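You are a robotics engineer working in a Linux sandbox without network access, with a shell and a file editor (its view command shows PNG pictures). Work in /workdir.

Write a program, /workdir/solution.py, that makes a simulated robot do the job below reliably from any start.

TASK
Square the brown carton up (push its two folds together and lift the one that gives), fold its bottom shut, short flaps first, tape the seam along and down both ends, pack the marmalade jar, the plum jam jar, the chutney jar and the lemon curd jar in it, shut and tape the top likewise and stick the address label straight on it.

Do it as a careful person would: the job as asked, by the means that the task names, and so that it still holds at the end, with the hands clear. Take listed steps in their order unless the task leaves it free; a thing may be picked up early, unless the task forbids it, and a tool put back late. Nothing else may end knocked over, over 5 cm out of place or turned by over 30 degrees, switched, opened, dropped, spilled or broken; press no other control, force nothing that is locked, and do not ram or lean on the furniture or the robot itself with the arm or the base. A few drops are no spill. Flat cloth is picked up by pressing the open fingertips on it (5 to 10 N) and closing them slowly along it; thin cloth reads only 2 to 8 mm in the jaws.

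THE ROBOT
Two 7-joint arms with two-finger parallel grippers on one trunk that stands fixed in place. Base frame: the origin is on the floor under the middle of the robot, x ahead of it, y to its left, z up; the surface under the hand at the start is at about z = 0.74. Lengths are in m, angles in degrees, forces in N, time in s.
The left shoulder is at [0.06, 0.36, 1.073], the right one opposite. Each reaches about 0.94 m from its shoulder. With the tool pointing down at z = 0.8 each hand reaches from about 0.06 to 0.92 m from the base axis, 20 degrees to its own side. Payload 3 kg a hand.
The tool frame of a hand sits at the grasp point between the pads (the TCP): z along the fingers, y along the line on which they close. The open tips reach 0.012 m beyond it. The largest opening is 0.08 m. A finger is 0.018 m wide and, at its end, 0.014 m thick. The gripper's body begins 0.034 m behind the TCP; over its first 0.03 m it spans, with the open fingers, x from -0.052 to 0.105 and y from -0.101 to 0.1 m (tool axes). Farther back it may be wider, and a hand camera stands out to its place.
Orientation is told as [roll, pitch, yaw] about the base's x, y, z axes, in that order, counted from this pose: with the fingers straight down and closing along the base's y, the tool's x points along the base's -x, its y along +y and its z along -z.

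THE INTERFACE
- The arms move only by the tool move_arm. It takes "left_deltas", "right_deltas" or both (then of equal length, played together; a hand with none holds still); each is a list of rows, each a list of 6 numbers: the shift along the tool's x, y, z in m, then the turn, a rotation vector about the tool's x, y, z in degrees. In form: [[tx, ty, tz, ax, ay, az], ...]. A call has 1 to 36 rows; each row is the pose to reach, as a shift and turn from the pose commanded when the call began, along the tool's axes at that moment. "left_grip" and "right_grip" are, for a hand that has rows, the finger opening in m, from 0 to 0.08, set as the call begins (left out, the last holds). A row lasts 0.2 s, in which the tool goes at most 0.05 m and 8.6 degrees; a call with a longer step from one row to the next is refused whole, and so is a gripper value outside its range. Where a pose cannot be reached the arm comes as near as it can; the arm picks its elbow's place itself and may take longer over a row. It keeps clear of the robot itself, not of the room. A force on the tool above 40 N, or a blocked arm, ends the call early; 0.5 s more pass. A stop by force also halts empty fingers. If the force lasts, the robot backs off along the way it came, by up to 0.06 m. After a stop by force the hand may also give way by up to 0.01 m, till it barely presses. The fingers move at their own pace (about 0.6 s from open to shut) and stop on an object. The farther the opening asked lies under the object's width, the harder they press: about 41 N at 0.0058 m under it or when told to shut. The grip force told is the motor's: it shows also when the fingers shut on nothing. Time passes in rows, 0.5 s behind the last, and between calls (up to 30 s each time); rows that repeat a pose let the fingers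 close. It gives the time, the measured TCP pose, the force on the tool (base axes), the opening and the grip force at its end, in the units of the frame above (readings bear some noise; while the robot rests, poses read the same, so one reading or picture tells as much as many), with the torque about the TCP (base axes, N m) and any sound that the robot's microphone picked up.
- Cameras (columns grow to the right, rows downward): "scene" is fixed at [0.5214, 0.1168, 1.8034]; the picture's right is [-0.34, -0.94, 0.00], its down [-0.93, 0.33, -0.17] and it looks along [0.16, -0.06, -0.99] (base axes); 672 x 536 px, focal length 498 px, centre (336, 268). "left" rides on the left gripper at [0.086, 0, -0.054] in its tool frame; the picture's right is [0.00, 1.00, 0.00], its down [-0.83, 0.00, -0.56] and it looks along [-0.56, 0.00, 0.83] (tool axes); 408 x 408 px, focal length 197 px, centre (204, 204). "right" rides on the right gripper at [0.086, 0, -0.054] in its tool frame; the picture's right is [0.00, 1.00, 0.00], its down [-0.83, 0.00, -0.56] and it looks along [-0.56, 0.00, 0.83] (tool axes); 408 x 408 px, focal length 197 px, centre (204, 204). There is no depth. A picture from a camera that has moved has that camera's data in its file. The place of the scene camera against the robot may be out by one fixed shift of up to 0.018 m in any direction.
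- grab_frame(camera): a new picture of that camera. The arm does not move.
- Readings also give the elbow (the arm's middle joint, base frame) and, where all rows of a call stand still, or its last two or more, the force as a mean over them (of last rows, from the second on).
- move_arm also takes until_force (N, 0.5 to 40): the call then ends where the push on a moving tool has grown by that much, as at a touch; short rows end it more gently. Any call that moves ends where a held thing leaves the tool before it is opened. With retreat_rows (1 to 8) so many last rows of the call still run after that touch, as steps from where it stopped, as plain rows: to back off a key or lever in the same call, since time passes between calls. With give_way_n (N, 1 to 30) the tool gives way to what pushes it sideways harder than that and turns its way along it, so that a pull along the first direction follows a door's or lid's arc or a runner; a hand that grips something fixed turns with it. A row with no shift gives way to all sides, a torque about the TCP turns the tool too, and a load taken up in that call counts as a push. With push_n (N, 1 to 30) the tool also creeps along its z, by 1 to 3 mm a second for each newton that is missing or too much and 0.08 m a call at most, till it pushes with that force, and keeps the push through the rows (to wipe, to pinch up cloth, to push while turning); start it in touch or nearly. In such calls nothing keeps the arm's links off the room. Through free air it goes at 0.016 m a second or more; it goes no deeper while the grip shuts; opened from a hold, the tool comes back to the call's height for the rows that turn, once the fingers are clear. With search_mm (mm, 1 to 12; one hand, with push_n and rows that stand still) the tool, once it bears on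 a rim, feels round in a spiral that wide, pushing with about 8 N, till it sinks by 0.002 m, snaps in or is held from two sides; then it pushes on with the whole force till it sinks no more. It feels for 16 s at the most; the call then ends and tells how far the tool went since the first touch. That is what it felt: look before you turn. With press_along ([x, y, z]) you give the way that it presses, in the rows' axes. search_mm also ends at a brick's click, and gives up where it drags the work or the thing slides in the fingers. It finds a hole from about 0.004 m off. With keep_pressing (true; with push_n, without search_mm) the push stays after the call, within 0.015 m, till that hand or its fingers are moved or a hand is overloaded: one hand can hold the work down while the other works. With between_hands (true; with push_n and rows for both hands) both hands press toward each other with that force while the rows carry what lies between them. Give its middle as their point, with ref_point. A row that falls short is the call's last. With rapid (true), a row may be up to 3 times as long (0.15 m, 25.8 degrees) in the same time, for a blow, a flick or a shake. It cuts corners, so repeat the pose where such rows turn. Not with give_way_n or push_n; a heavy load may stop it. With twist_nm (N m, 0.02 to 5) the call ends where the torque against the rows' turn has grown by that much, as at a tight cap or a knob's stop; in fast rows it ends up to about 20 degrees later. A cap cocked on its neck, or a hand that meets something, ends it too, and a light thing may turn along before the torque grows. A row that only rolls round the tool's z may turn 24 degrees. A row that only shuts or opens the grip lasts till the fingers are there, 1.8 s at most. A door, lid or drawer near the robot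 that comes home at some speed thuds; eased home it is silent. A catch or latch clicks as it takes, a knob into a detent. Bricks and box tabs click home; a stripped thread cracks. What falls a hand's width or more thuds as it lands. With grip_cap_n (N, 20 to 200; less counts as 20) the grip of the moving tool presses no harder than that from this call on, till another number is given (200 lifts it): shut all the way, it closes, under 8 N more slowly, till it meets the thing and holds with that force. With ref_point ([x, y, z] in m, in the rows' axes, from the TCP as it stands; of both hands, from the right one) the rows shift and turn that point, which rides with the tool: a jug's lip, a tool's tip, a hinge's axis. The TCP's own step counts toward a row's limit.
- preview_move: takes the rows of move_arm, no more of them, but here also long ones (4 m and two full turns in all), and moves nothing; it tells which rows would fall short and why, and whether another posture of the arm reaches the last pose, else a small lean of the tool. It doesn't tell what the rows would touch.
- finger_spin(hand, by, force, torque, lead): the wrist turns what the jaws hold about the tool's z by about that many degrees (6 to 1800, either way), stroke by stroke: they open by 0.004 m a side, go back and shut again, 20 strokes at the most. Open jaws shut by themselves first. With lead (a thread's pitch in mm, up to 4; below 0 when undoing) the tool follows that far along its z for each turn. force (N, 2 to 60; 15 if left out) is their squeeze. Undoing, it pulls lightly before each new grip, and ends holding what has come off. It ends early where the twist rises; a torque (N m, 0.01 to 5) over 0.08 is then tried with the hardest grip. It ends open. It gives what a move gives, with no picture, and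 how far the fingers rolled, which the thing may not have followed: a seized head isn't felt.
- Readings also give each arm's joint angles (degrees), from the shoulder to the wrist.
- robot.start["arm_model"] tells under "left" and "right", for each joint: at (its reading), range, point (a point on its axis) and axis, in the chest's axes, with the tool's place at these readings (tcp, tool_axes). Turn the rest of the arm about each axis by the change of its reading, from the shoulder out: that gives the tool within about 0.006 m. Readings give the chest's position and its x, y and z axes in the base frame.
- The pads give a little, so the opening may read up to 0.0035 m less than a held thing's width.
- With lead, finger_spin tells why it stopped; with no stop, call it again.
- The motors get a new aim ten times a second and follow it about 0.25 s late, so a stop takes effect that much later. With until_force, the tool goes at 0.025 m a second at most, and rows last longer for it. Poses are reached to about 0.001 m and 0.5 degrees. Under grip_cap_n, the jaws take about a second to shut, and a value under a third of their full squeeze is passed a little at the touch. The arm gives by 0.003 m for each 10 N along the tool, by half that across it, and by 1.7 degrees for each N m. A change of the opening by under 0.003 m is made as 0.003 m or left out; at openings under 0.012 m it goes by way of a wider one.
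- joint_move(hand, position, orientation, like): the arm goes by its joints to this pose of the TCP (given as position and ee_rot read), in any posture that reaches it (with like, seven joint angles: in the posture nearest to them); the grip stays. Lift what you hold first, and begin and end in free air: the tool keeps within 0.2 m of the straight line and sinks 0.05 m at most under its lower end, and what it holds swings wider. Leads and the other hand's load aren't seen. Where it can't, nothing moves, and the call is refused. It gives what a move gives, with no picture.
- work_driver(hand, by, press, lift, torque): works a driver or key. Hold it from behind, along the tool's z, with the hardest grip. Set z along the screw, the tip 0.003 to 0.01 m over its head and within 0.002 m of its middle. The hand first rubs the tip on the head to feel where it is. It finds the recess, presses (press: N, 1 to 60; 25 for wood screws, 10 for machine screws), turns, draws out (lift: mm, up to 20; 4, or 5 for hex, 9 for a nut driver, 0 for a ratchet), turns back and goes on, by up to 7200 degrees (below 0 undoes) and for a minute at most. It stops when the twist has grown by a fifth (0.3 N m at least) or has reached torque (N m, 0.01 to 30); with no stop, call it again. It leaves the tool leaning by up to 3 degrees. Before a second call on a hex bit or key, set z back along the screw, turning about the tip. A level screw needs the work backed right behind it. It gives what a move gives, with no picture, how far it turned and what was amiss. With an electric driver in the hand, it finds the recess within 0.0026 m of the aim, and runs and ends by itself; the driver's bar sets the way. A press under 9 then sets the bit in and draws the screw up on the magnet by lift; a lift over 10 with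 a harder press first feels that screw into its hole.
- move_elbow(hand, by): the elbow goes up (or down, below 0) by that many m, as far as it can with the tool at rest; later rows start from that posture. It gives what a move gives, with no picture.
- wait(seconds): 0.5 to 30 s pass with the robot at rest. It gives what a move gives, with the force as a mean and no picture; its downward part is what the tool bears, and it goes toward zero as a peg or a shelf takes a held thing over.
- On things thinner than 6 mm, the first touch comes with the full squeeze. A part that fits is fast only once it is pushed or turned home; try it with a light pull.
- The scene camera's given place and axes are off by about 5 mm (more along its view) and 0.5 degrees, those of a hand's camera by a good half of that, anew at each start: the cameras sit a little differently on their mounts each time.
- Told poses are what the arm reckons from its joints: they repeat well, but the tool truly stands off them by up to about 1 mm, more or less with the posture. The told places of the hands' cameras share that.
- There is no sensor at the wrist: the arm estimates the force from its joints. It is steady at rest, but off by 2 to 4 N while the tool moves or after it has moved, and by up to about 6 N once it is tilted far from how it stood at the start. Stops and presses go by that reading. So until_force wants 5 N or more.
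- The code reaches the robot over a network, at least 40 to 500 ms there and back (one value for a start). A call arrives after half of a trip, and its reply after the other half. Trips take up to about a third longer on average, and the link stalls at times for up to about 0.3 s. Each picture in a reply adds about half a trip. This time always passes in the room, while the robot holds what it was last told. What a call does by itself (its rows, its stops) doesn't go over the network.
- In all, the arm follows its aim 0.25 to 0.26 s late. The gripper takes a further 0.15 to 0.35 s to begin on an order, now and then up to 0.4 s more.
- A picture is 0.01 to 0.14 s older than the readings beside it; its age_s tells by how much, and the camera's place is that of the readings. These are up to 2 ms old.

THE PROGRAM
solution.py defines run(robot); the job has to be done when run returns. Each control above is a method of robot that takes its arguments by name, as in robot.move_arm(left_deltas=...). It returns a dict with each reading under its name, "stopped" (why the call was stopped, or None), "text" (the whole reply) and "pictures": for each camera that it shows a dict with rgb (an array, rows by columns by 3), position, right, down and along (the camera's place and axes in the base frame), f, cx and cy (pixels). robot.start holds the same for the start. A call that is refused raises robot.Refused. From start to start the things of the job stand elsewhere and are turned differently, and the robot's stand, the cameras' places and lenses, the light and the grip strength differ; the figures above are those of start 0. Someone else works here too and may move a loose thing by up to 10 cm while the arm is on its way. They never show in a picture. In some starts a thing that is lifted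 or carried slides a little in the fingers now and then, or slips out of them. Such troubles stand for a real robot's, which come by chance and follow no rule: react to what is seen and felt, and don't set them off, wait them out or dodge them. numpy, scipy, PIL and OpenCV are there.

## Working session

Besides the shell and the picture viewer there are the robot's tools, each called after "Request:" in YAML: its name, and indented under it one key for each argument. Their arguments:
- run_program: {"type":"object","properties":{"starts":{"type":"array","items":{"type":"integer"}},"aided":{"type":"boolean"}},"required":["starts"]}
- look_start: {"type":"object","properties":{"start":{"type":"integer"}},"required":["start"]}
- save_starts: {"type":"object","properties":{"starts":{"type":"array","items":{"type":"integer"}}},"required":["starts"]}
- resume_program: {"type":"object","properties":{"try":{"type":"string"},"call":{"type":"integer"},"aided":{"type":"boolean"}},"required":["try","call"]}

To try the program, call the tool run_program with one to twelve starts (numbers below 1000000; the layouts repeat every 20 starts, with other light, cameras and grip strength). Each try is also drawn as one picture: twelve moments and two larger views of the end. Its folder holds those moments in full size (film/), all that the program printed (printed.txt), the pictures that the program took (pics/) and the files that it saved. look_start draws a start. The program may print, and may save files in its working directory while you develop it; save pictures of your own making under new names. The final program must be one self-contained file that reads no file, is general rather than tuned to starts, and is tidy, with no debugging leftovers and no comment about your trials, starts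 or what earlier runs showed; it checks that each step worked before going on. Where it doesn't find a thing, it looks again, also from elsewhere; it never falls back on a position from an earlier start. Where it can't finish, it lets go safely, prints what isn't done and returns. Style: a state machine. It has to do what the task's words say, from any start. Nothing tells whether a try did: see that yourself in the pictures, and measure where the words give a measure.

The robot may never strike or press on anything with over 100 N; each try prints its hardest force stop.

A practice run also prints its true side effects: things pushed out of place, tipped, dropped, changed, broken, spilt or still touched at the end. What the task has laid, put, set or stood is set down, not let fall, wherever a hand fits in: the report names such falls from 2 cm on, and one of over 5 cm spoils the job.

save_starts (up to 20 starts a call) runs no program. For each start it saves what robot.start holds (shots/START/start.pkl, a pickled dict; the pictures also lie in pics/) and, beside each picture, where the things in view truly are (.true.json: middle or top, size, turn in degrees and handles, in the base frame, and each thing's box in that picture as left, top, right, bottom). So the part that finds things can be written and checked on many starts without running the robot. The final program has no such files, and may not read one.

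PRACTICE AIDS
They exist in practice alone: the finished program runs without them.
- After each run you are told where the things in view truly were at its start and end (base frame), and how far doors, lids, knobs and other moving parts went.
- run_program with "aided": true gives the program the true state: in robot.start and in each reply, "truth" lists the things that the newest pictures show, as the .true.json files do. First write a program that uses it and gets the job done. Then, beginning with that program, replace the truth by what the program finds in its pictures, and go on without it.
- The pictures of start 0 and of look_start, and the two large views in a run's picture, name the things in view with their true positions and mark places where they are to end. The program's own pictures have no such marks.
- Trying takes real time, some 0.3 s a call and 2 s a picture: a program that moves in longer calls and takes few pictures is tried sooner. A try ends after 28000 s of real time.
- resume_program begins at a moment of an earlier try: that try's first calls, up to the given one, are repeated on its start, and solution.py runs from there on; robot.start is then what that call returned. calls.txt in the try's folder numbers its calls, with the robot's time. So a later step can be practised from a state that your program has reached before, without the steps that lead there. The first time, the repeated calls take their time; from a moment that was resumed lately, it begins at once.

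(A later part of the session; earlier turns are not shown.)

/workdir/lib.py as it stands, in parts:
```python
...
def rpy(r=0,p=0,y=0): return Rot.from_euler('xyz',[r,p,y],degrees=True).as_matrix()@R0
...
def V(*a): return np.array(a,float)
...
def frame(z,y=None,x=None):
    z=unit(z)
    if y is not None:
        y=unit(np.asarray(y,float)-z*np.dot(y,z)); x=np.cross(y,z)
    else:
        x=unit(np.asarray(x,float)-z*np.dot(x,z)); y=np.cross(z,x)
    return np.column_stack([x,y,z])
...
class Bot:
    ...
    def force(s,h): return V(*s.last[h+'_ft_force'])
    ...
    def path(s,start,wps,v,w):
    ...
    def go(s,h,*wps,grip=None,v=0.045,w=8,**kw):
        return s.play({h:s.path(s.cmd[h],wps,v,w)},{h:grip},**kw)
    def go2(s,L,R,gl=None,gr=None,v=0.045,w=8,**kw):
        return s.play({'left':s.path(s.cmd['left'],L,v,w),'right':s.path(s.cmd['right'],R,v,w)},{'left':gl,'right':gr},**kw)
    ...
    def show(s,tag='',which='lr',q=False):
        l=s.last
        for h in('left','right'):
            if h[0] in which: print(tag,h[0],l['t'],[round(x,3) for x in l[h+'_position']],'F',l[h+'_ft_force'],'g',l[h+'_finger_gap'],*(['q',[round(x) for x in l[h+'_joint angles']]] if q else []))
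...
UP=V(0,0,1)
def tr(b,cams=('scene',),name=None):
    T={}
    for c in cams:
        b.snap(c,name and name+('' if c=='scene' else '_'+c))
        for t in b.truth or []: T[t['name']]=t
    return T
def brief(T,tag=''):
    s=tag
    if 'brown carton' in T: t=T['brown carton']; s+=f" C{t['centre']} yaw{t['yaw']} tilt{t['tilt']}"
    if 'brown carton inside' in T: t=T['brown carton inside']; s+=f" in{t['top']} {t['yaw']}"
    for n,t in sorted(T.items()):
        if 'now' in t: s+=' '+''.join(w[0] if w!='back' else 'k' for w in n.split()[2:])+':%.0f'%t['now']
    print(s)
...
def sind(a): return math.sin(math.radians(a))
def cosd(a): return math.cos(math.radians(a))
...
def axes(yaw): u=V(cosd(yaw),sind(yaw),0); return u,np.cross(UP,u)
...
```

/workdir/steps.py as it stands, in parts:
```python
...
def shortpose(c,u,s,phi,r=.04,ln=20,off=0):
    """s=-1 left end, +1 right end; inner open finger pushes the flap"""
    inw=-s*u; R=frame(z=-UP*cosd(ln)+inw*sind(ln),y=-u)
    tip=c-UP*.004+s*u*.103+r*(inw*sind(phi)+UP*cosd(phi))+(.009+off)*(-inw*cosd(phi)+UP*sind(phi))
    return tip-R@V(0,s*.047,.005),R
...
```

Request:
resume_program:
  try: "020_start5"
  call: 22
  aided: true

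```text
start 5: the program ran to its end; ended at 67 s after 13 calls; force stops 0; side effects: none; picture: runs/021_start5/film.png
truly, at the start (base frame, m): brown carton middle [0.498, -0.186, 0.742], turned -77.0 degrees; marmalade jar middle [0.458, 0.146, 0.771], turned -103.0 degrees; brown carton inside top [0.454, -0.196, 0.818], turned -77.0 degrees; plum jam jar middle [0.456, 0.064, 0.771], turned -94.0 degrees; chutney jar middle [0.54, 0.145, 0.771], turned -85.0 degrees; lemon curd jar middle [0.538, 0.063, 0.771], turned -76.0 degrees; address label middle [0.644, 0.118, 0.815], turned -87.0 degrees; brown carton back top flap middle [0.617, -0.312, 0.751], turned to 0.0 degrees (shut 90.0, open 0.0); carton leaflet middle [0.861, -0.288, 0.873], turned -82.0 degrees; brown carton right top flap middle [0.62, -0.343, 0.744], turned to -0.0 degrees (shut 90.0, open 0.0); brown carton back wall middle [0.531, -0.332, 0.751], turned to 178.0 degrees (shut 90.0, open 0.0); label feeder middle [0.67, 0.12, 0.777], turned -87.0 degrees; brown carton front top flap middle [0.584, -0.166, 0.742], turned to 0.0 degrees (shut 90.0, open 0.0); brown carton right wall middle [0.538, -0.362, 0.744], turned to 2.0 degrees (shut 90.0, open 0.0); brown carton left top flap middle [0.574, -0.138, 0.748], turned to 0.0 degrees (shut 90.0, open 0.0); brown carton left wall middle [0.491, -0.156, 0.748], turned to 2.0 degrees (shut 90.0, open 0.0)
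truly, at the end (base frame, m): brown carton middle [0.453, -0.18, 0.866], turned -124.0 degrees; brown carton inside top [0.517, -0.222, 0.911], turned -124.0 degrees; plum jam jar middle [0.456, 0.064, 0.771], turned -94.0 degrees; chutney jar middle [0.54, 0.145, 0.771], turned -85.0 degrees; lemon curd jar middle [0.538, 0.063, 0.771], turned -76.0 degrees; address label middle [0.644, 0.118, 0.815], turned -87.0 degrees; brown carton right bottom flap middle [0.475, -0.287, 0.931], turned to 62.3 degrees (shut 90.0, open 0.0); brown carton left bottom flap middle [0.552, -0.167, 0.92], turned to 79.4 degrees (shut 90.0, open 0.0); brown carton right wall middle [0.456, -0.314, 0.866], turned to 87.4 degrees (shut 90.0, open 0.0); brown carton left wall middle [0.574, -0.136, 0.866], turned to 87.4 degrees (shut 90.0, open 0.0); brown carton back bottom flap middle [0.578, -0.271, 0.955], turned to -1.2 degrees (shut 90.0, open 0.0); brown carton front bottom flap middle [0.453, -0.18, 0.955], turned to -0.2 degrees (shut 90.0, open 0.0); brown carton back wall middle [0.577, -0.271, 0.866], turned to 92.6 degrees (shut 90.0, open 0.0); brown carton right top flap middle [0.456, -0.314, 0.782], turned to 1.2 degrees (shut 90.0, open 0.0); brown carton left top flap middle [0.574, -0.136, 0.782], turned to -0.9 degrees (shut 90.0, open 0.0); brown carton back top flap middle [0.576, -0.27, 0.778], turned to 1.0 degrees (shut 90.0, open 0.0)
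truly, parts that move: brown carton back top flap turns from 90 (shut) to 0 (open) degrees: 0 at the start, 0 to 2.1 on the way, 1 at the end; brown carton right top flap turns from 90 (shut) to 0 (open) degrees: -0 at the start, -0 to 1.3 on the way, 1.2 at the end; brown carton back wall turns from 90 (shut) to 0 (open) degrees: 178 at the start, 58.8 to 178 on the way, 92.6 at the end; brown carton front top flap turns from 90 (shut) to 0 (open) degrees: 0 at the start, 0 to 1.2 on the way, 1 at the end; brown carton right wall turns from 90 (shut) to 0 (open) degrees: 2 at the start, 2 to 121.2 on the way, 87.4 at the end; brown carton left top flap turns from 90 (shut) to 0 (open) degrees: 0 at the start, -0.9 to 0 on the way, -0.9 at the end; brown carton left wall turns from 90 (shut) to 0 (open) degrees: 2 at the start, 2 to 121.2 on the way, 87.4 at the end; brown carton left bottom flap turns from 90 (shut) to 0 (open) degrees: 0 at the start, 0 to 138.5 on the way, 79.4 at the end
[ 0.5185 -0.217   0.917 ] [-0.54075759 -0.84117848 -0.        ]
45 [ 2.7  4.7 -0.3] [-4.2 -6.1  1.8]
45 C[0.45, -0.185, 0.866] yaw-124.0 tilt90 in[0.513, -0.228, 0.911] -124.0 kbf:0 ktf:1 kw:89 fbf:-0 lbf:38 ltf:-1 lw:91 rbf:57 rtf:1 rw:91
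90 [1.4 3.7 7.5] [-2.3 -2.3  4.6]
90 C[0.449, -0.188, 0.866] yaw-125.0 tilt90 in[0.512, -0.232, 0.911] -125.0 kbf:0 ktf:2 kw:89 fbf:-0 ftf:1 lbf:83 ltf:-1 lw:91 rbf:89 rtf:1 rw:91
25 [-1.  -0.9 -1. ] [-1.4 -0.1 -0.4]
25 C[0.448, -0.186, 0.866] yaw-124.0 tilt90 in[0.511, -0.229, 0.911] -124.0 kbf:-0 ktf:1 kw:93 fbf:-0 lbf:42 ltf:-1 lw:87 rbf:57 rtf:1 rw:87
130 [-0.7 -2.5  4.1] [0.  0.3 3.5]
130 C[0.451, -0.183, 0.866] yaw-124.0 tilt90 in[0.515, -0.226, 0.911] -124.0 kbf:-1 ktf:1 kw:93 fbf:-0 ftf:1 lbf:138 ltf:-1 lw:87 rbf:119 rtf:1 rw:87
40 [-0.5 -1.6 -1.1] [-0.8 -0.6  0. ]
40 C[0.453, -0.18, 0.866] yaw-124.0 tilt90 in[0.517, -0.222, 0.911] -124.0 kbf:-1 ktf:1 kw:93 fbf:-0 lbf:79 ltf:-1 lw:87 rbf:62 rtf:1 rw:87
```

```bash
cd /workdir
cat >> steps.py <<'EOF'
def longpose(c,u,s,psi,r=.045,ln=40,off=0,du=0):
    """s=-1 front flap, +1 back flap; closed fingers, camera outward"""
    w=np.cross(UP,u); inw=-s*w; R=frame(z=-UP*cosd(ln)+inw*sind(ln),x=-inw)
    tip=c+du*u+s*w*.074+r*(inw*sind(psi)+UP*cosd(psi))+(.011+off)*(-inw*cosd(psi)+UP*sind(psi))
    return tip-R@V(0,0,.004),R
def above(q,d): return q[0]+UP*d,q[1]
EOF
cat > solution.py <<'EOF'
import sys
sys.path.insert(0,'/workdir')
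from steps import *
def run(robot):
    b=Bot(robot)
    b.go2([above(b.cmd['left'],.12)],[above(b.cmd['right'],.12)],0,0)
    T=tr(b); c=V(*T['brown carton inside']['top']); c[2]=.917; u,w=axes(T['brown carton inside']['yaw'])
    def P(s,a,**k): return longpose(c,u,s,a,du=.04*s,**k)
    Rl=P(-1,0,off=.03); Rr=P(1,0,off=.03)
    print(b.last['text'][-330:])
    b.go('left',above(Rl,.12)); b.show('l','l',1)
    b.go('right',(c+.2*w+.15*u+.2*UP,rpy(0,0,60)),above(Rr,.12)); b.show('r','r',1)
    b.go2([Rl],[Rr])
    def arc(a0,a1):
        A=np.linspace(a0,a1,int(abs(a1-a0)/8)+2); b.go2([P(-1,a) for a in A],[P(1,a) for a in A],v=.008)
        print(a1,b.force('left'),b.force('right')); brief(tr(b,name='l%d'%a1),str(a1))
    arc(0,20); arc(20,45); arc(45,90); arc(90,25)
EOF
```

```text
(no output)
```

Request:
resume_program:
  try: "021_start5"
  call: 35
  aided: true

```text
start 5: the program ran to its end; ended at 85 s after 13 calls; force stops 3, the hardest at 61 N; side effects: parcel back bottom is still touched; parcel front bottom is still touched; picture: runs/022_start5/film.png
truly, at the start (base frame, m): brown carton middle [0.498, -0.186, 0.742], turned -77.0 degrees; marmalade jar middle [0.458, 0.146, 0.771], turned -103.0 degrees; brown carton inside top [0.454, -0.196, 0.818], turned -77.0 degrees; plum jam jar middle [0.456, 0.064, 0.771], turned -94.0 degrees; chutney jar middle [0.54, 0.145, 0.771], turned -85.0 degrees; lemon curd jar middle [0.538, 0.063, 0.771], turned -76.0 degrees; address label middle [0.644, 0.118, 0.815], turned -87.0 degrees; brown carton back top flap middle [0.617, -0.312, 0.751], turned to 0.0 degrees (shut 90.0, open 0.0); carton leaflet middle [0.861, -0.288, 0.873], turned -82.0 degrees; brown carton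 right top flap middle [0.62, -0.343, 0.744], turned to -0.0 degrees (shut 90.0, open 0.0); brown carton back wall middle [0.531, -0.332, 0.751], turned to 178.0 degrees (shut 90.0, open 0.0); label feeder middle [0.67, 0.12, 0.777], turned -87.0 degrees; brown carton front top flap middle [0.584, -0.166, 0.742], turned to 0.0 degrees (shut 90.0, open 0.0); brown carton right wall middle [0.538, -0.362, 0.744], turned to 2.0 degrees (shut 90.0, open 0.0); brown carton left top flap middle [0.574, -0.138, 0.748], turned to 0.0 degrees (shut 90.0, open 0.0); brown carton left wall middle [0.491, -0.156, 0.748], turned to 2.0 degrees (shut 90.0, open 0.0)
truly, at the end (base frame, m): brown carton middle [0.482, -0.169, 0.866], turned -150.0 degrees; brown carton inside top [0.52, -0.236, 0.911], turned -150.0 degrees; lemon curd jar middle [0.538, 0.063, 0.771], turned -76.0 degrees; address label middle [0.644, 0.118, 0.815], turned -87.0 degrees; brown carton back bottom flap middle [0.555, -0.3, 0.955], turned to 5.2 degrees (shut 90.0, open 0.0); brown carton front bottom flap middle [0.484, -0.173, 0.955], turned to 6.3 degrees (shut 90.0, open 0.0); brown carton back wall middle [0.557, -0.303, 0.867], turned to 90.4 degrees (shut 90.0, open 0.0); brown carton left bottom flap middle [0.58, -0.201, 0.925], turned to 72.9 degrees (shut 90.0, open 0.0); brown carton right bottom flap middle [0.456, -0.272, 0.931], turned to 62.6 degrees (shut 90.0, open 0.0); brown carton left wall middle [0.612, -0.184, 0.867], turned to 89.6 degrees (shut 90.0, open 0.0); brown carton right wall middle [0.426, -0.289, 0.867], turned to 89.6 degrees (shut 90.0, open 0.0); brown carton front top flap middle [0.481, -0.169, 0.778], turned to -1.1 degrees (shut 90.0, open 0.0); brown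 carton back top flap middle [0.557, -0.303, 0.778], turned to 0.9 degrees (shut 90.0, open 0.0); brown carton left top flap middle [0.613, -0.183, 0.782], turned to -0.9 degrees (shut 90.0, open 0.0); brown carton right top flap middle [0.427, -0.289, 0.782], turned to 1.2 degrees (shut 90.0, open 0.0); red tape gun middle [0.54, -0.528, 0.769], turned 3.0 degrees
truly, parts that move: brown carton back top flap turns from 90 (shut) to 0 (open) degrees: 0 at the start, 0 to 1.6 on the way, 0.9 at the end; brown carton right top flap turns from 90 (shut) to 0 (open) degrees: -0 at the start, -0 to 1.2 on the way, 1.2 at the end; brown carton back wall turns from 90 (shut) to 0 (open) degrees: 178 at the start, 88.9 to 178 on the way, 90.4 at the end; brown carton front top flap turns from 90 (shut) to 0 (open) degrees: 0 at the start, -1.3 to 1.2 on the way, -1.1 at the end; brown carton right wall turns from 90 (shut) to 0 (open) degrees: 2 at the start, 2 to 91.1 on the way, 89.6 at the end; brown carton left top flap turns from 90 (shut) to 0 (open) degrees: 0 at the start, -0.9 to 0 on the way, -0.9 at the end; brown carton left wall turns from 90 (shut) to 0 (open) degrees: 2 at the start, 2 to 91.1 on the way, 89.6 at the end; brown carton back bottom flap turns from 90 (shut) to 0 (open) degrees: 0.4 at the start, -1.2 to 7 on the way, 5.2 at the end
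_joint angles: [9.2, -33.3, -9.5, 156.3, 15.9, 46.1, 23.2]
right_elbow: [-0.0419, -0.3901, 1.3819]
left joints allow a turn about the tool's z of: [240.0, -110.0]
right joints allow a turn about the tool's z of: [130.0, -290.0]
chest position: [-0.0, -0.0001, 1.073]
chest axes: [[1.0, 0.0, 0.0], [0.0, 1.0, 0.0], [0.0, 0.0, 1.0]]
l l 70.8 [0.442, -0.122, 1.086] F [1.1, -1.2, -2.4] g 0.0 q [-7, -1, 57, 130, -39, 14, 51]
r r 76.2 [0.592, -0.322, 1.086] F [-1.9, -2.1, -0.7] g 0.0 q [11, 20, -17, 90, 23, 107, -154]
20 [-12.1  15.8   0.3] [  9.  -19.4   1.9]
20 C[0.471, -0.164, 0.866] yaw-146.0 tilt90 in[0.514, -0.227, 0.911] -146.0 kbf:7 ktf:1 kw:90 fbf:5 ftf:1 lbf:73 ltf:-1 lw:90 rbf:62 rtf:1 rw:90
STOP stopped in row 4 (left hand): the force on the tool passed its limit at 53 N (the readings are from after the stop); the commanded pose is now the measured one
45 [-5.   7.9  0.3] [  2.6 -10.5  -0.8]
45 C[0.475, -0.164, 0.866] yaw-148.0 tilt90 in[0.516, -0.229, 0.911] -148.0 kbf:6 ktf:1 kw:90 fbf:6 ftf:-0 lbf:73 ltf:-1 lw:90 rbf:62 rtf:1 rw:90
STOP stopped in row 4 (left hand): the force on the tool passed its limit at 61 N (the readings are from after the stop); the commanded pose is now the measured one
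90 [-3.6  6.8  0.7] [ 2.6 -9.6  0. ]
90 C[0.48, -0.167, 0.866] yaw-150.0 tilt90 in[0.518, -0.233, 0.911] -150.0 kbf:5 ktf:1 kw:90 fbf:6 ftf:-1 lbf:73 ltf:-1 lw:90 rbf:62 rtf:1 rw:90
STOP stopped in row 4 (left hand): the force on the tool passed its limit at 60 N (the readings are from after the stop); the commanded pose is now the measured one
25 [-3.3  7.4 -0.2] [ 2.3 -9.9  0.2]
25 C[0.482, -0.169, 0.866] yaw-151.0 tilt90 in[0.52, -0.236, 0.911] -151.0 kbf:5 ktf:1 kw:90 fbf:6 ftf:-1 lbf:73 ltf:-1 lw:90 rbf:63 rtf:1 rw:90
```

```bash
cd /workdir
cat > solution.py <<'EOF'
import sys
sys.path.insert(0,'/workdir')
from steps import *
def run(robot):
    b=Bot(robot); c=V(.5185,-.217,.917); u=V(-.5408,-.8412,0)
    def P(s,a): return shortpose(c,u,s,a,r=np.interp(a,[120,165],[.04,.028]),ln=np.interp(a,[130,165],[20,13]))
    def arc(a0,a1):
        A=np.linspace(a0,a1,int(abs(a1-a0)/8)+2); b.go2([P(-1,a) for a in A],[P(1,a) for a in A],v=.008)
        print(a1,b.force('left'),b.force('right')); brief(tr(b,name='s%d'%a1),str(a1))
    arc(130,168); arc(168,60)
    b.go2([above(b.cmd['left'],.12)],[above(b.cmd['right'],.12)],0,0)
    T=tr(b); c=V(*T['brown carton inside']['top']); c[2]=.917; u,w=axes(T['brown carton inside']['yaw'])
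    def P(s,a,**k): return longpose(c,u,s,a,**k)
    Rl=P(-1,0,off=.03); Rr=P(1,0,off=.03)
    b.go('left',above(Rl,.12))
    b.go('right',(c+.2*w+.15*u+.2*UP,rpy(0,0,60)),above(Rr,.12))
    b.go2([Rl],[Rr])
    def arc(a0,a1):
        A=np.linspace(a0,a1,int(abs(a1-a0)/8)+2); b.go2([P(-1,a) for a in A],[P(1,a) for a in A],v=.008)
        print(a1,b.force('left'),b.force('right')); brief(tr(b,name='l%d'%a1),str(a1))
    arc(0,25); arc(25,60); arc(60,92); arc(92,25)
EOF
```

```text
(no output)
```

Request:
resume_program:
  try: "021_start5"
  call: 33
  aided: true

```text
start 5: the program ran to its end; ended at 91 s after 17 calls; force stops 0; side effects: none; picture: runs/023_start5/film.png
truly, at the start (base frame, m): brown carton middle [0.498, -0.186, 0.742], turned -77.0 degrees; marmalade jar middle [0.458, 0.146, 0.771], turned -103.0 degrees; brown carton inside top [0.454, -0.196, 0.818], turned -77.0 degrees; plum jam jar middle [0.456, 0.064, 0.771], turned -94.0 degrees; chutney jar middle [0.54, 0.145, 0.771], turned -85.0 degrees; lemon curd jar middle [0.538, 0.063, 0.771], turned -76.0 degrees; address label middle [0.644, 0.118, 0.815], turned -87.0 degrees; brown carton back top flap middle [0.617, -0.312, 0.751], turned to 0.0 degrees (shut 90.0, open 0.0); carton leaflet middle [0.861, -0.288, 0.873], turned -82.0 degrees; brown carton right top flap middle [0.62, -0.343, 0.744], turned to -0.0 degrees (shut 90.0, open 0.0); brown carton back wall middle [0.531, -0.332, 0.751], turned to 178.0 degrees (shut 90.0, open 0.0); label feeder middle [0.67, 0.12, 0.777], turned -87.0 degrees; brown carton front top flap middle [0.584, -0.166, 0.742], turned to 0.0 degrees (shut 90.0, open 0.0); brown carton right wall middle [0.538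, -0.362, 0.744], turned to 2.0 degrees (shut 90.0, open 0.0); brown carton left top flap middle [0.574, -0.138, 0.748], turned to 0.0 degrees (shut 90.0, open 0.0); brown carton left wall middle [0.491, -0.156, 0.748], turned to 2.0 degrees (shut 90.0, open 0.0)
truly, at the end (base frame, m): brown carton middle [0.463, -0.18, 0.866], turned -122.0 degrees; brown carton inside top [0.528, -0.221, 0.911], turned -122.0 degrees; lemon curd jar middle [0.538, 0.063, 0.771], turned -76.0 degrees; address label middle [0.644, 0.118, 0.815], turned -87.0 degrees; brown carton back bottom flap middle [0.566, -0.253, 0.943], turned to 46.8 degrees (shut 90.0, open 0.0); brown carton front bottom flap middle [0.487, -0.195, 0.943], turned to 46.6 degrees (shut 90.0, open 0.0); brown carton back wall middle [0.589, -0.267, 0.866], turned to 92.6 degrees (shut 90.0, open 0.0); brown carton left bottom flap middle [0.562, -0.164, 0.908], turned to 97.8 degrees (shut 90.0, open 0.0); brown carton right bottom flap middle [0.491, -0.283, 0.908], turned to 97.4 degrees (shut 90.0, open 0.0); brown carton left wall middle [0.584, -0.133, 0.866], turned to 87.4 degrees (shut 90.0, open 0.0); brown carton right wall middle [0.469, -0.314, 0.866], turned to 87.4 degrees (shut 90.0, open 0.0); brown carton front top flap middle [0.463, -0.18, 0.778], turned to -0.9 degrees (shut 90.0, open 0.0); brown carton back top flap middle [0.588, -0.267, 0.778], turned to 2.1 degrees (shut 90.0, open 0.0); brown carton left top flap middle [0.584, -0.133, 0.782], turned to -0.9 degrees (shut 90.0, open 0.0); brown carton right top flap middle [0.47, -0.313, 0.782], turned to 1.2 degrees (shut 90.0, open 0.0); carton leaflet middle [0.861, -0.288, 0.873], turned -82.0 degrees
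truly, parts that move: brown carton back top flap turns from 90 (shut) to 0 (open) degrees: 0 at the start, 0 to 6.9 on the way, 2.1 at the end; brown carton right top flap turns from 90 (shut) to 0 (open) degrees: -0 at the start, -0 to 1.2 on the way, 1.2 at the end; brown carton back wall turns from 90 (shut) to 0 (open) degrees: 178 at the start, 88.9 to 178 on the way, 92.6 at the end; brown carton front top flap turns from 90 (shut) to 0 (open) degrees: 0 at the start, -4.6 to 1.2 on the way, -0.9 at the end; brown carton right wall turns from 90 (shut) to 0 (open) degrees: 2 at the start, 2 to 91.1 on the way, 87.4 at the end; brown carton left top flap turns from 90 (shut) to 0 (open) degrees: 0 at the start, -0.9 to 0 on the way, -0.9 at the end; brown carton left wall turns from 90 (shut) to 0 (open) degrees: 2 at the start, 2 to 91.1 on the way, 87.4 at the end; brown carton back bottom flap turns from 90 (shut) to 0 (open) degrees: 0.4 at the start, -1.2 to 90.5 on the way, 46.8 at the end
168 [-3.2 -3.6 -0.1] [ 0.7  3.4 -0.1]
168 C[0.454, -0.179, 0.866] yaw-122.0 tilt90 in[0.519, -0.22, 0.911] -122.0 kbf:-1 ktf:1 kw:92 fbf:-0 lbf:166 ltf:-1 lw:88 rbf:153 rtf:1 rw:88
60 [-0.3 -1.2 -1.1] [-1.4 -0.6 -0.5]
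60 C[0.456, -0.176, 0.866] yaw-122.0 tilt90 in[0.521, -0.217, 0.911] -122.0 kbf:-1 ktf:1 kw:93 fbf:-0 ftf:1 lbf:101 ltf:-1 lw:87 rbf:101 rtf:1 rw:87
25 [-7.   2.1 -1.3] [ 5.7 -5.6  1.4]
25 C[0.456, -0.176, 0.866] yaw-122.0 tilt90 in[0.521, -0.217, 0.911] -122.0 kbf:27 ktf:1 kw:93 fbf:29 ftf:1 lbf:101 ltf:-1 lw:87 rbf:101 rtf:1 rw:87
60 [-9.9  3.7  3. ] [ 5.5 -5.6  3.9]
60 C[0.461, -0.18, 0.866] yaw-122.0 tilt90 in[0.526, -0.221, 0.911] -122.0 kbf:64 ktf:3 kw:93 fbf:55 ftf:-1 lbf:99 ltf:-1 lw:87 rbf:98 rtf:1 rw:87
92 [-7.6  2.7 11.5] [ 1.5 -6.   8.8]
92 C[0.466, -0.183, 0.866] yaw-122.0 tilt90 in[0.531, -0.224, 0.911] -122.0 kbf:90 ktf:7 kw:93 fbf:90 ftf:-5 lbf:99 ltf:-1 lw:87 rbf:97 rtf:1 rw:87
25 [-1.5 -0.7 -1.6] [-2.3 -1.8  0.3]
25 C[0.463, -0.18, 0.866] yaw-122.0 tilt90 in[0.528, -0.221, 0.911] -122.0 kbf:47 ktf:2 kw:93 fbf:47 ftf:-1 lbf:98 ltf:-1 lw:87 rbf:97 rtf:1 rw:87
```

```bash
cd /workdir; wc -l *.py; ls runs
```

```text
   33 cam.py
   48 exp_pinch.py
   41 kin.py
  119 lib.py
   25 maps.py
   13 mont.py
   21 solution.py
   52 steps.py
   15 t1.py
  367 total
002_start6
003_start6
004_start5
005_start5
006_start5
007_start5
008_start5
009_start5
010_start5
011_start5
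012_start5
013_start5
014_start5
015_start5
016_start5
017_start5
018_start5
019_start5
020_start5
021_start5
022_start5
023_start5
```

```bash
cd /workdir; cat lib.py steps.py solution.py
```

```text
import numpy as np, math, json
from scipy.spatial.transform import Rotation as Rot, Slerp
from PIL import Image
R0=np.diag([-1.,1.,-1.])
def rpy(r=0,p=0,y=0): return Rot.from_euler('xyz',[r,p,y],degrees=True).as_matrix()@R0
def to_rpy(R): return Rot.from_matrix(R@R0.T).as_euler('xyz',degrees=True)
def V(*a): return np.array(a,float)
def unit(v): v=np.asarray(v,float); return v/np.linalg.norm(v)
def rot(axis,deg): return Rot.from_rotvec(unit(axis)*math.radians(deg)).as_matrix()
def frame(z,y=None,x=None):
    z=unit(z)
    if y is not None:
        y=unit(np.asarray(y,float)-z*np.dot(y,z)); x=np.cross(y,z)
    else:
        x=unit(np.asarray(x,float)-z*np.dot(x,z)); y=np.cross(z,x)
    return np.column_stack([x,y,z])
def ang(Ra,Rb): return math.degrees(Rot.from_matrix(Ra.T@Rb).magnitude())
class Bot:
    def __init__(s,robot):
        s.r=robot; s.last=robot.start; s.cmd={}; s.n=0
        for h in('left','right'): s.sync(h)
    def pose(s,h): return V(*s.last[h+'_position']),rpy(*s.last[h+'_ee_rot'])
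    def sync(s,h): s.cmd[h]=s.pose(h)
    def force(s,h): return V(*s.last[h+'_ft_force'])
    def gap(s,h): return s.last[h+'_finger_gap']
    def path(s,start,wps,v,w):
        out=[];p0,Ra=start
        for p1,Rb in wps:
            p1=np.asarray(p1,float)
            if Rb is None: Rb=Ra
            n=max(1,math.ceil(np.linalg.norm(p1-p0)/v-1e-6),math.ceil(ang(Ra,Rb)/w-1e-6))
            rv=Rot.from_matrix(Ra.T@Rb).as_rotvec()
            for i in range(1,n+1):
                out.append((p0+(p1-p0)*i/n,Ra@Rot.from_rotvec(rv*i/n).as_matrix()))
            p0,Ra=p1,Rb
        return out
    def rows(s,h,poses):
        p0,Ra=s.cmd[h]
        return [[float(x) for x in list(Ra.T@(p-p0))+list(Rot.from_matrix(Ra.T@R).as_rotvec(degrees=True))] for p,R in poses]
    def play(s,plan,grips=None,**kw):
        n=max(len(v) for v in plan.values())
        plan={h:v+[v[-1]]*(n-len(v)) for h,v in plan.items()}
        for i in range(0,n,36):
            a={h+'_deltas':s.rows(h,v[i:i+36]) for h,v in plan.items()}
            if grips and i==0:
                for h,g in grips.items():
                    if g is not None: a[h+'_grip']=g
            s.last=s.r.move_arm(**a,**kw)
            if s.last['stopped']:
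                print('STOP',s.last['stopped'])
                for h in plan: s.sync(h)
                return s.last
            for h,v in plan.items():
                s.cmd[h]=v[i:i+36][-1]
                short=[x for k,x in s.last.items() if k.startswith(h+' hand out of reach')]
                if short: print('  SHORT',h,short[0])
                p,R=s.pose(h); e=np.linalg.norm(p-s.cmd[h][0]); a=ang(R,s.cmd[h][1])
                if e>0.015 or a>3: print('  off',h,round(e,4),round(a,1))
                if short and (e>0.003 or a>1): s.sync(h)
        return s.last
    def go(s,h,*wps,grip=None,v=0.045,w=8,**kw):
        return s.play({h:s.path(s.cmd[h],wps,v,w)},{h:grip},**kw)
    def go2(s,L,R,gl=None,gr=None,v=0.045,w=8,**kw):
        return s.play({'left':s.path(s.cmd['left'],L,v,w),'right':s.path(s.cmd['right'],R,v,w)},{'left':gl,'right':gr},**kw)
    def grip(s,h,g,n=3,**kw):
        return s.play({h:[s.cmd[h]]*n},{h:g},**kw)
    def jm(s,h,p,R,**kw):
        s.last=s.r.joint_move(hand=h,position=[float(x) for x in p],orientation=[float(x) for x in to_rpy(R)],**kw); s.sync(h); return s.last
    def snap(s,cam,name=None):
        r=s.r.grab_frame(camera=cam); pic=r['pictures'][cam]
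        s.truth=r.get('truth')
        if name:
            Image.fromarray(np.asarray(pic['rgb'],np.uint8)).save(name+'.png')
            json.dump({k:np.asarray(v).tolist() for k,v in pic.items() if k!='rgb'},open(name+'.json','w'))
        return pic
    def show(s,tag='',which='lr',q=False):
        l=s.last
        for h in('left','right'):
            if h[0] in which: print(tag,h[0],l['t'],[round(x,3) for x in l[h+'_position']],'F',l[h+'_ft_force'],'g',l[h+'_finger_gap'],*(['q',[round(x) for x in l[h+'_joint angles']]] if q else []))
CAM=V(0.086,0,-0.054); CAMDIR=unit([-0.56,0,0.83])
def look_pose(target,dist,R):
    return np.asarray(target,float)-R@CAMDIR*dist-R@CAM,R
UP=V(0,0,1)
def tr(b,cams=('scene',),name=None):
    T={}
    for c in cams:
        b.snap(c,name and name+('' if c=='scene' else '_'+c))
        for t in b.truth or []: T[t['name']]=t
    return T
def brief(T,tag=''):
    s=tag
    if 'brown carton' in T: t=T['brown carton']; s+=f" C{t['centre']} yaw{t['yaw']} tilt{t['tilt']}"
    if 'brown carton inside' in T: t=T['brown carton inside']; s+=f" in{t['top']} {t['yaw']}"
    for n,t in sorted(T.items()):
        if 'now' in t: s+=' '+''.join(w[0] if w!='back' else 'k' for w in n.split()[2:])+':%.0f'%t['now']
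    print(s)
def carton0(T):
    t=T['brown carton inside']; a=math.radians(t['yaw']); u=V(math.cos(a),math.sin(a),0); w=np.cross(UP,u)
    o=V(*t['top'])+0.045*w; o[2]=0.74
    return o,u,w
def gunR(t,phi):
    t=unit(t); f=math.radians(phi); gx=-(math.cos(f)*t+math.sin(f)*UP); gy=-math.sin(f)*t+math.cos(f)*UP
    return np.column_stack([gx,gy,np.cross(gx,gy)])
ROLLER=V(0.142,-0.05,0)
def ft(b,h,tag):
    print(tag,b.last[h+'_ft_force'],b.last[h+'_ft_torque'],'gap',b.gap(h),b.last[h+'_grasp_force'],'q',[round(x) for x in b.last[h+'_joint angles']],*[l for l in b.last['text'].split('\n') if 'sound' in l or 'heard' in l])
def gun(T,tag=''):
    t=T.get('red tape gun'); print(tag,{k:v for k,v in (t or {}).items() if k not in('name','size','box')},[t for n,t in T.items() if 'tape' in n and 'gun' not in n])
def sind(a): return math.sin(math.radians(a))
def cosd(a): return math.cos(math.radians(a))
def wall(T):
    for n,s in(('left wall',0),('right wall',0),('back wall',1)):
        if 'brown carton '+n in T: v=T['brown carton '+n]['now']; return 180-v if s else v
import pickle
def truth0(n): return {t['name']:t for t in json.load(open('/workdir/shots/%d/pics/000_scene.true.json'%n))['things']}

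def axes(yaw): u=V(cosd(yaw),sind(yaw),0); return u,np.cross(UP,u)
def flatpose(T):
    t=T['brown carton']; return V(t['centre'][0],t['centre'][1],.74),t['yaw']
from lib import *
def lean(u,t): return frame(z=-UP*cosd(t)+u*sind(t),x=u)
def square(b,o,yaw0,W,yaw1,top=120):
    u,w=axes(yaw0); A0=o-.105*u; M0=o+.075*u
    def L(s,z): R=lean(u,5); return A0+s*u+UP*z-R@V(.009,0,.012),R
    def Rr(s,z): R=lean(u,4); return A0+s*u+UP*z-R@V(-.009,0,.005),R
    b.go2([L(-.007,.15),L(-.007,.02)],[Rr(.367,.15),Rr(.367,.03)],0,0)
    b.go2([L(-.007,.002)],[Rr(.367,.009)],v=0.01)
    b.go2([L(.005,.002),L(.005,.006),L(.009,.006)],[Rr(.355,.009),Rr(.355,.028),Rr(.351,.028)],v=0.004)
    def both(a,rho,k,f,lift):
        u,w=axes(yaw0+(yaw1-yaw0)*f); M=M0+(W-M0)*f
        ab=.21*(u*cosd(rho)-UP*sind(rho)); bc=.15*(u*cosd(a-rho)+UP*sind(a-rho))
        A=M-u*((ab+bc)@u)/2+UP*(.0045+lift-ab[2]); C=A+ab+bc; d=unit(C-A)
        Rl,Rq=lean(u,max(5,a-rho-27)),lean(u,max(4,math.degrees(math.asin(d[2]))))
        return (A+d*(k/2-.002*min(1,a/60))-UP*.001-Rl@V(.009,0,.012),Rl),(C-d*(k/2-.003*min(1,a/60))-Rq@V(-.009,0,.005),Rq)
    def seq(P): b.go2([p[0] for p in P],[p[1] for p in P],v=.02,w=6)
    rho=lambda a:np.interp(a,[8,25,60,76,120,140],[1,2,4,8,28,40])
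    seq([both(a,rho(a),np.interp(a,[8,20,40,80],[.018,.012,.008,.004]),np.interp(a,[50,top],[0,1]),0) for a in [10,12,14,16,18,20,23,26,29,32]+list(range(36,top+1,4))])
    brief(tr(b),'top')
    seq([both(a,np.interp(a,[55,76,120,140],[1,6,28,40]),0,1,0) for a in range(top-4,54,-4)])
    u,w=axes(yaw1); pl,Rl=b.cmd['left']; pr,Rq=b.cmd['right']
    b.go2([(pl-.02*u+.02*UP,Rl),(pl-.05*u+.25*UP,rpy(0,0,yaw1+90))],[(pr+.02*u+.02*UP,Rq),(pr+.08*u+.15*UP,lean(u,0)),([.45,-.6,1.1],rpy())])
def tipup(b,o,yaw,th,dest,az=20):
    u,w=axes(yaw); h=0.15*sind(th)+0.005
    c=o+u*(0.15*cosd(th)-.105+.055); M=o+u*.075*cosd(th)
    def RP(t):
        d=w*cosd(az)+u*sind(az); return frame(z=d*sind(t)-UP*cosd(t),x=np.cross(UP,d))
    R0=RP(62); P=c-0.110*w+UP*(h+0.020); d=unit(R0[:,2]*V(1,1,0))
    b.go('left',(P-0.07*d+0.1*UP,RP(30)),(P-0.07*d+0.01*UP,R0),grip=0.08)
    b.go('left',(P,R0),v=0.02); b.grip('left',0,5); ft(b,'left','pinch'); brief(tr(b,name='pinch'),'pinch')
    def tip(a):
        e=np.interp(a,[0,60,90],[20,25,5]); lw,lz=-0.177-.06*cosd(e),h+.06*sind(e); f=min(a/70,1)
        return c+(dest-M)*f+w*(0.127-(.127+h/2)*f+lw*cosd(a)+lz*sind(a))+UP*(-lw*sind(a)+lz*cosd(a)+0.006*(1-a/90)),rot(u,-(a+np.interp(a,[0,60,90],[0,0,-25])))@R0
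    for a0,a1 in((0,45),(45,70),(70,90)):
        b.go('left',*[tip(a) for a in np.linspace(a0,a1,8)[1:]]); ft(b,'left',a1); brief(tr(b,name='t%d'%a1),'t%d'%a1)
    b.grip('left',0.04,4); b.go('left',(b.cmd['left'][0]-0.12*b.cmd['left'][1][:,2],None))
def standpose(T,k='bottom'):
    f=V(*T['brown carton front %s flap'%k]['pivot']); g=V(*T['brown carton back %s flap'%k]['pivot'])
    a=unit(V(*T['brown carton front %s flap'%k]['axis'])*V(1,1,0)); c=(f+g)/2
    if a[1]>0: a=-a
    return c,a,np.cross(UP,a)
def shortpose(c,u,s,phi,r=.04,ln=20,off=0):
    """s=-1 left end, +1 right end; inner open finger pushes the flap"""
    inw=-s*u; R=frame(z=-UP*cosd(ln)+inw*sind(ln),y=-u)
    tip=c-UP*.004+s*u*.103+r*(inw*sind(phi)+UP*cosd(phi))+(.009+off)*(-inw*cosd(phi)+UP*sind(phi))
    return tip-R@V(0,s*.047,.005),R
def longpose(c,u,s,psi,r=.045,ln=40,off=0,du=0):
    """s=-1 front flap, +1 back flap; closed fingers, camera outward"""
    w=np.cross(UP,u); inw=-s*w; R=frame(z=-UP*cosd(ln)+inw*sind(ln),x=-inw)
    tip=c+du*u+s*w*.074+r*(inw*sind(psi)+UP*cosd(psi))+(.011+off)*(-inw*cosd(psi)+UP*sind(psi))
    return tip-R@V(0,0,.004),R
def above(q,d): return q[0]+UP*d,q[1]
import sys
sys.path.insert(0,'/workdir')
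from steps import *
def run(robot):
    b=Bot(robot); c=V(.5185,-.217,.917); u=V(-.5408,-.8412,0)
    def P(s,a): return shortpose(c,u,s,a,r=np.interp(a,[120,165],[.04,.028]),ln=np.interp(a,[130,165],[20,13]))
    def arc(a0,a1):
        A=np.linspace(a0,a1,int(abs(a1-a0)/8)+2); b.go2([P(-1,a) for a in A],[P(1,a) for a in A],v=.008)
        print(a1,b.force('left'),b.force('right')); brief(tr(b,name='s%d'%a1),str(a1))
    arc(130,168); arc(168,60)
    b.go2([above(b.cmd['left'],.12)],[above(b.cmd['right'],.12)],0,0)
    T=tr(b); c=V(*T['brown carton inside']['top']); c[2]=.917; u,w=axes(T['brown carton inside']['yaw'])
    def P(s,a,**k): return longpose(c,u,s,a,**k)
    Rl=P(-1,0,off=.03); Rr=P(1,0,off=.03)
    b.go('left',above(Rl,.12))
    b.go('right',(c+.2*w+.15*u+.2*UP,rpy(0,0,60)),above(Rr,.12))
    b.go2([Rl],[Rr])
    def arc(a0,a1):
        A=np.linspace(a0,a1,int(abs(a1-a0)/8)+2); b.go2([P(-1,a) for a in A],[P(1,a) for a in A],v=.008)
        print(a1,b.force('left'),b.force('right')); brief(tr(b,name='l%d'%a1),str(a1))
    arc(0,25); arc(25,60); arc(60,92); arc(92,25)
```

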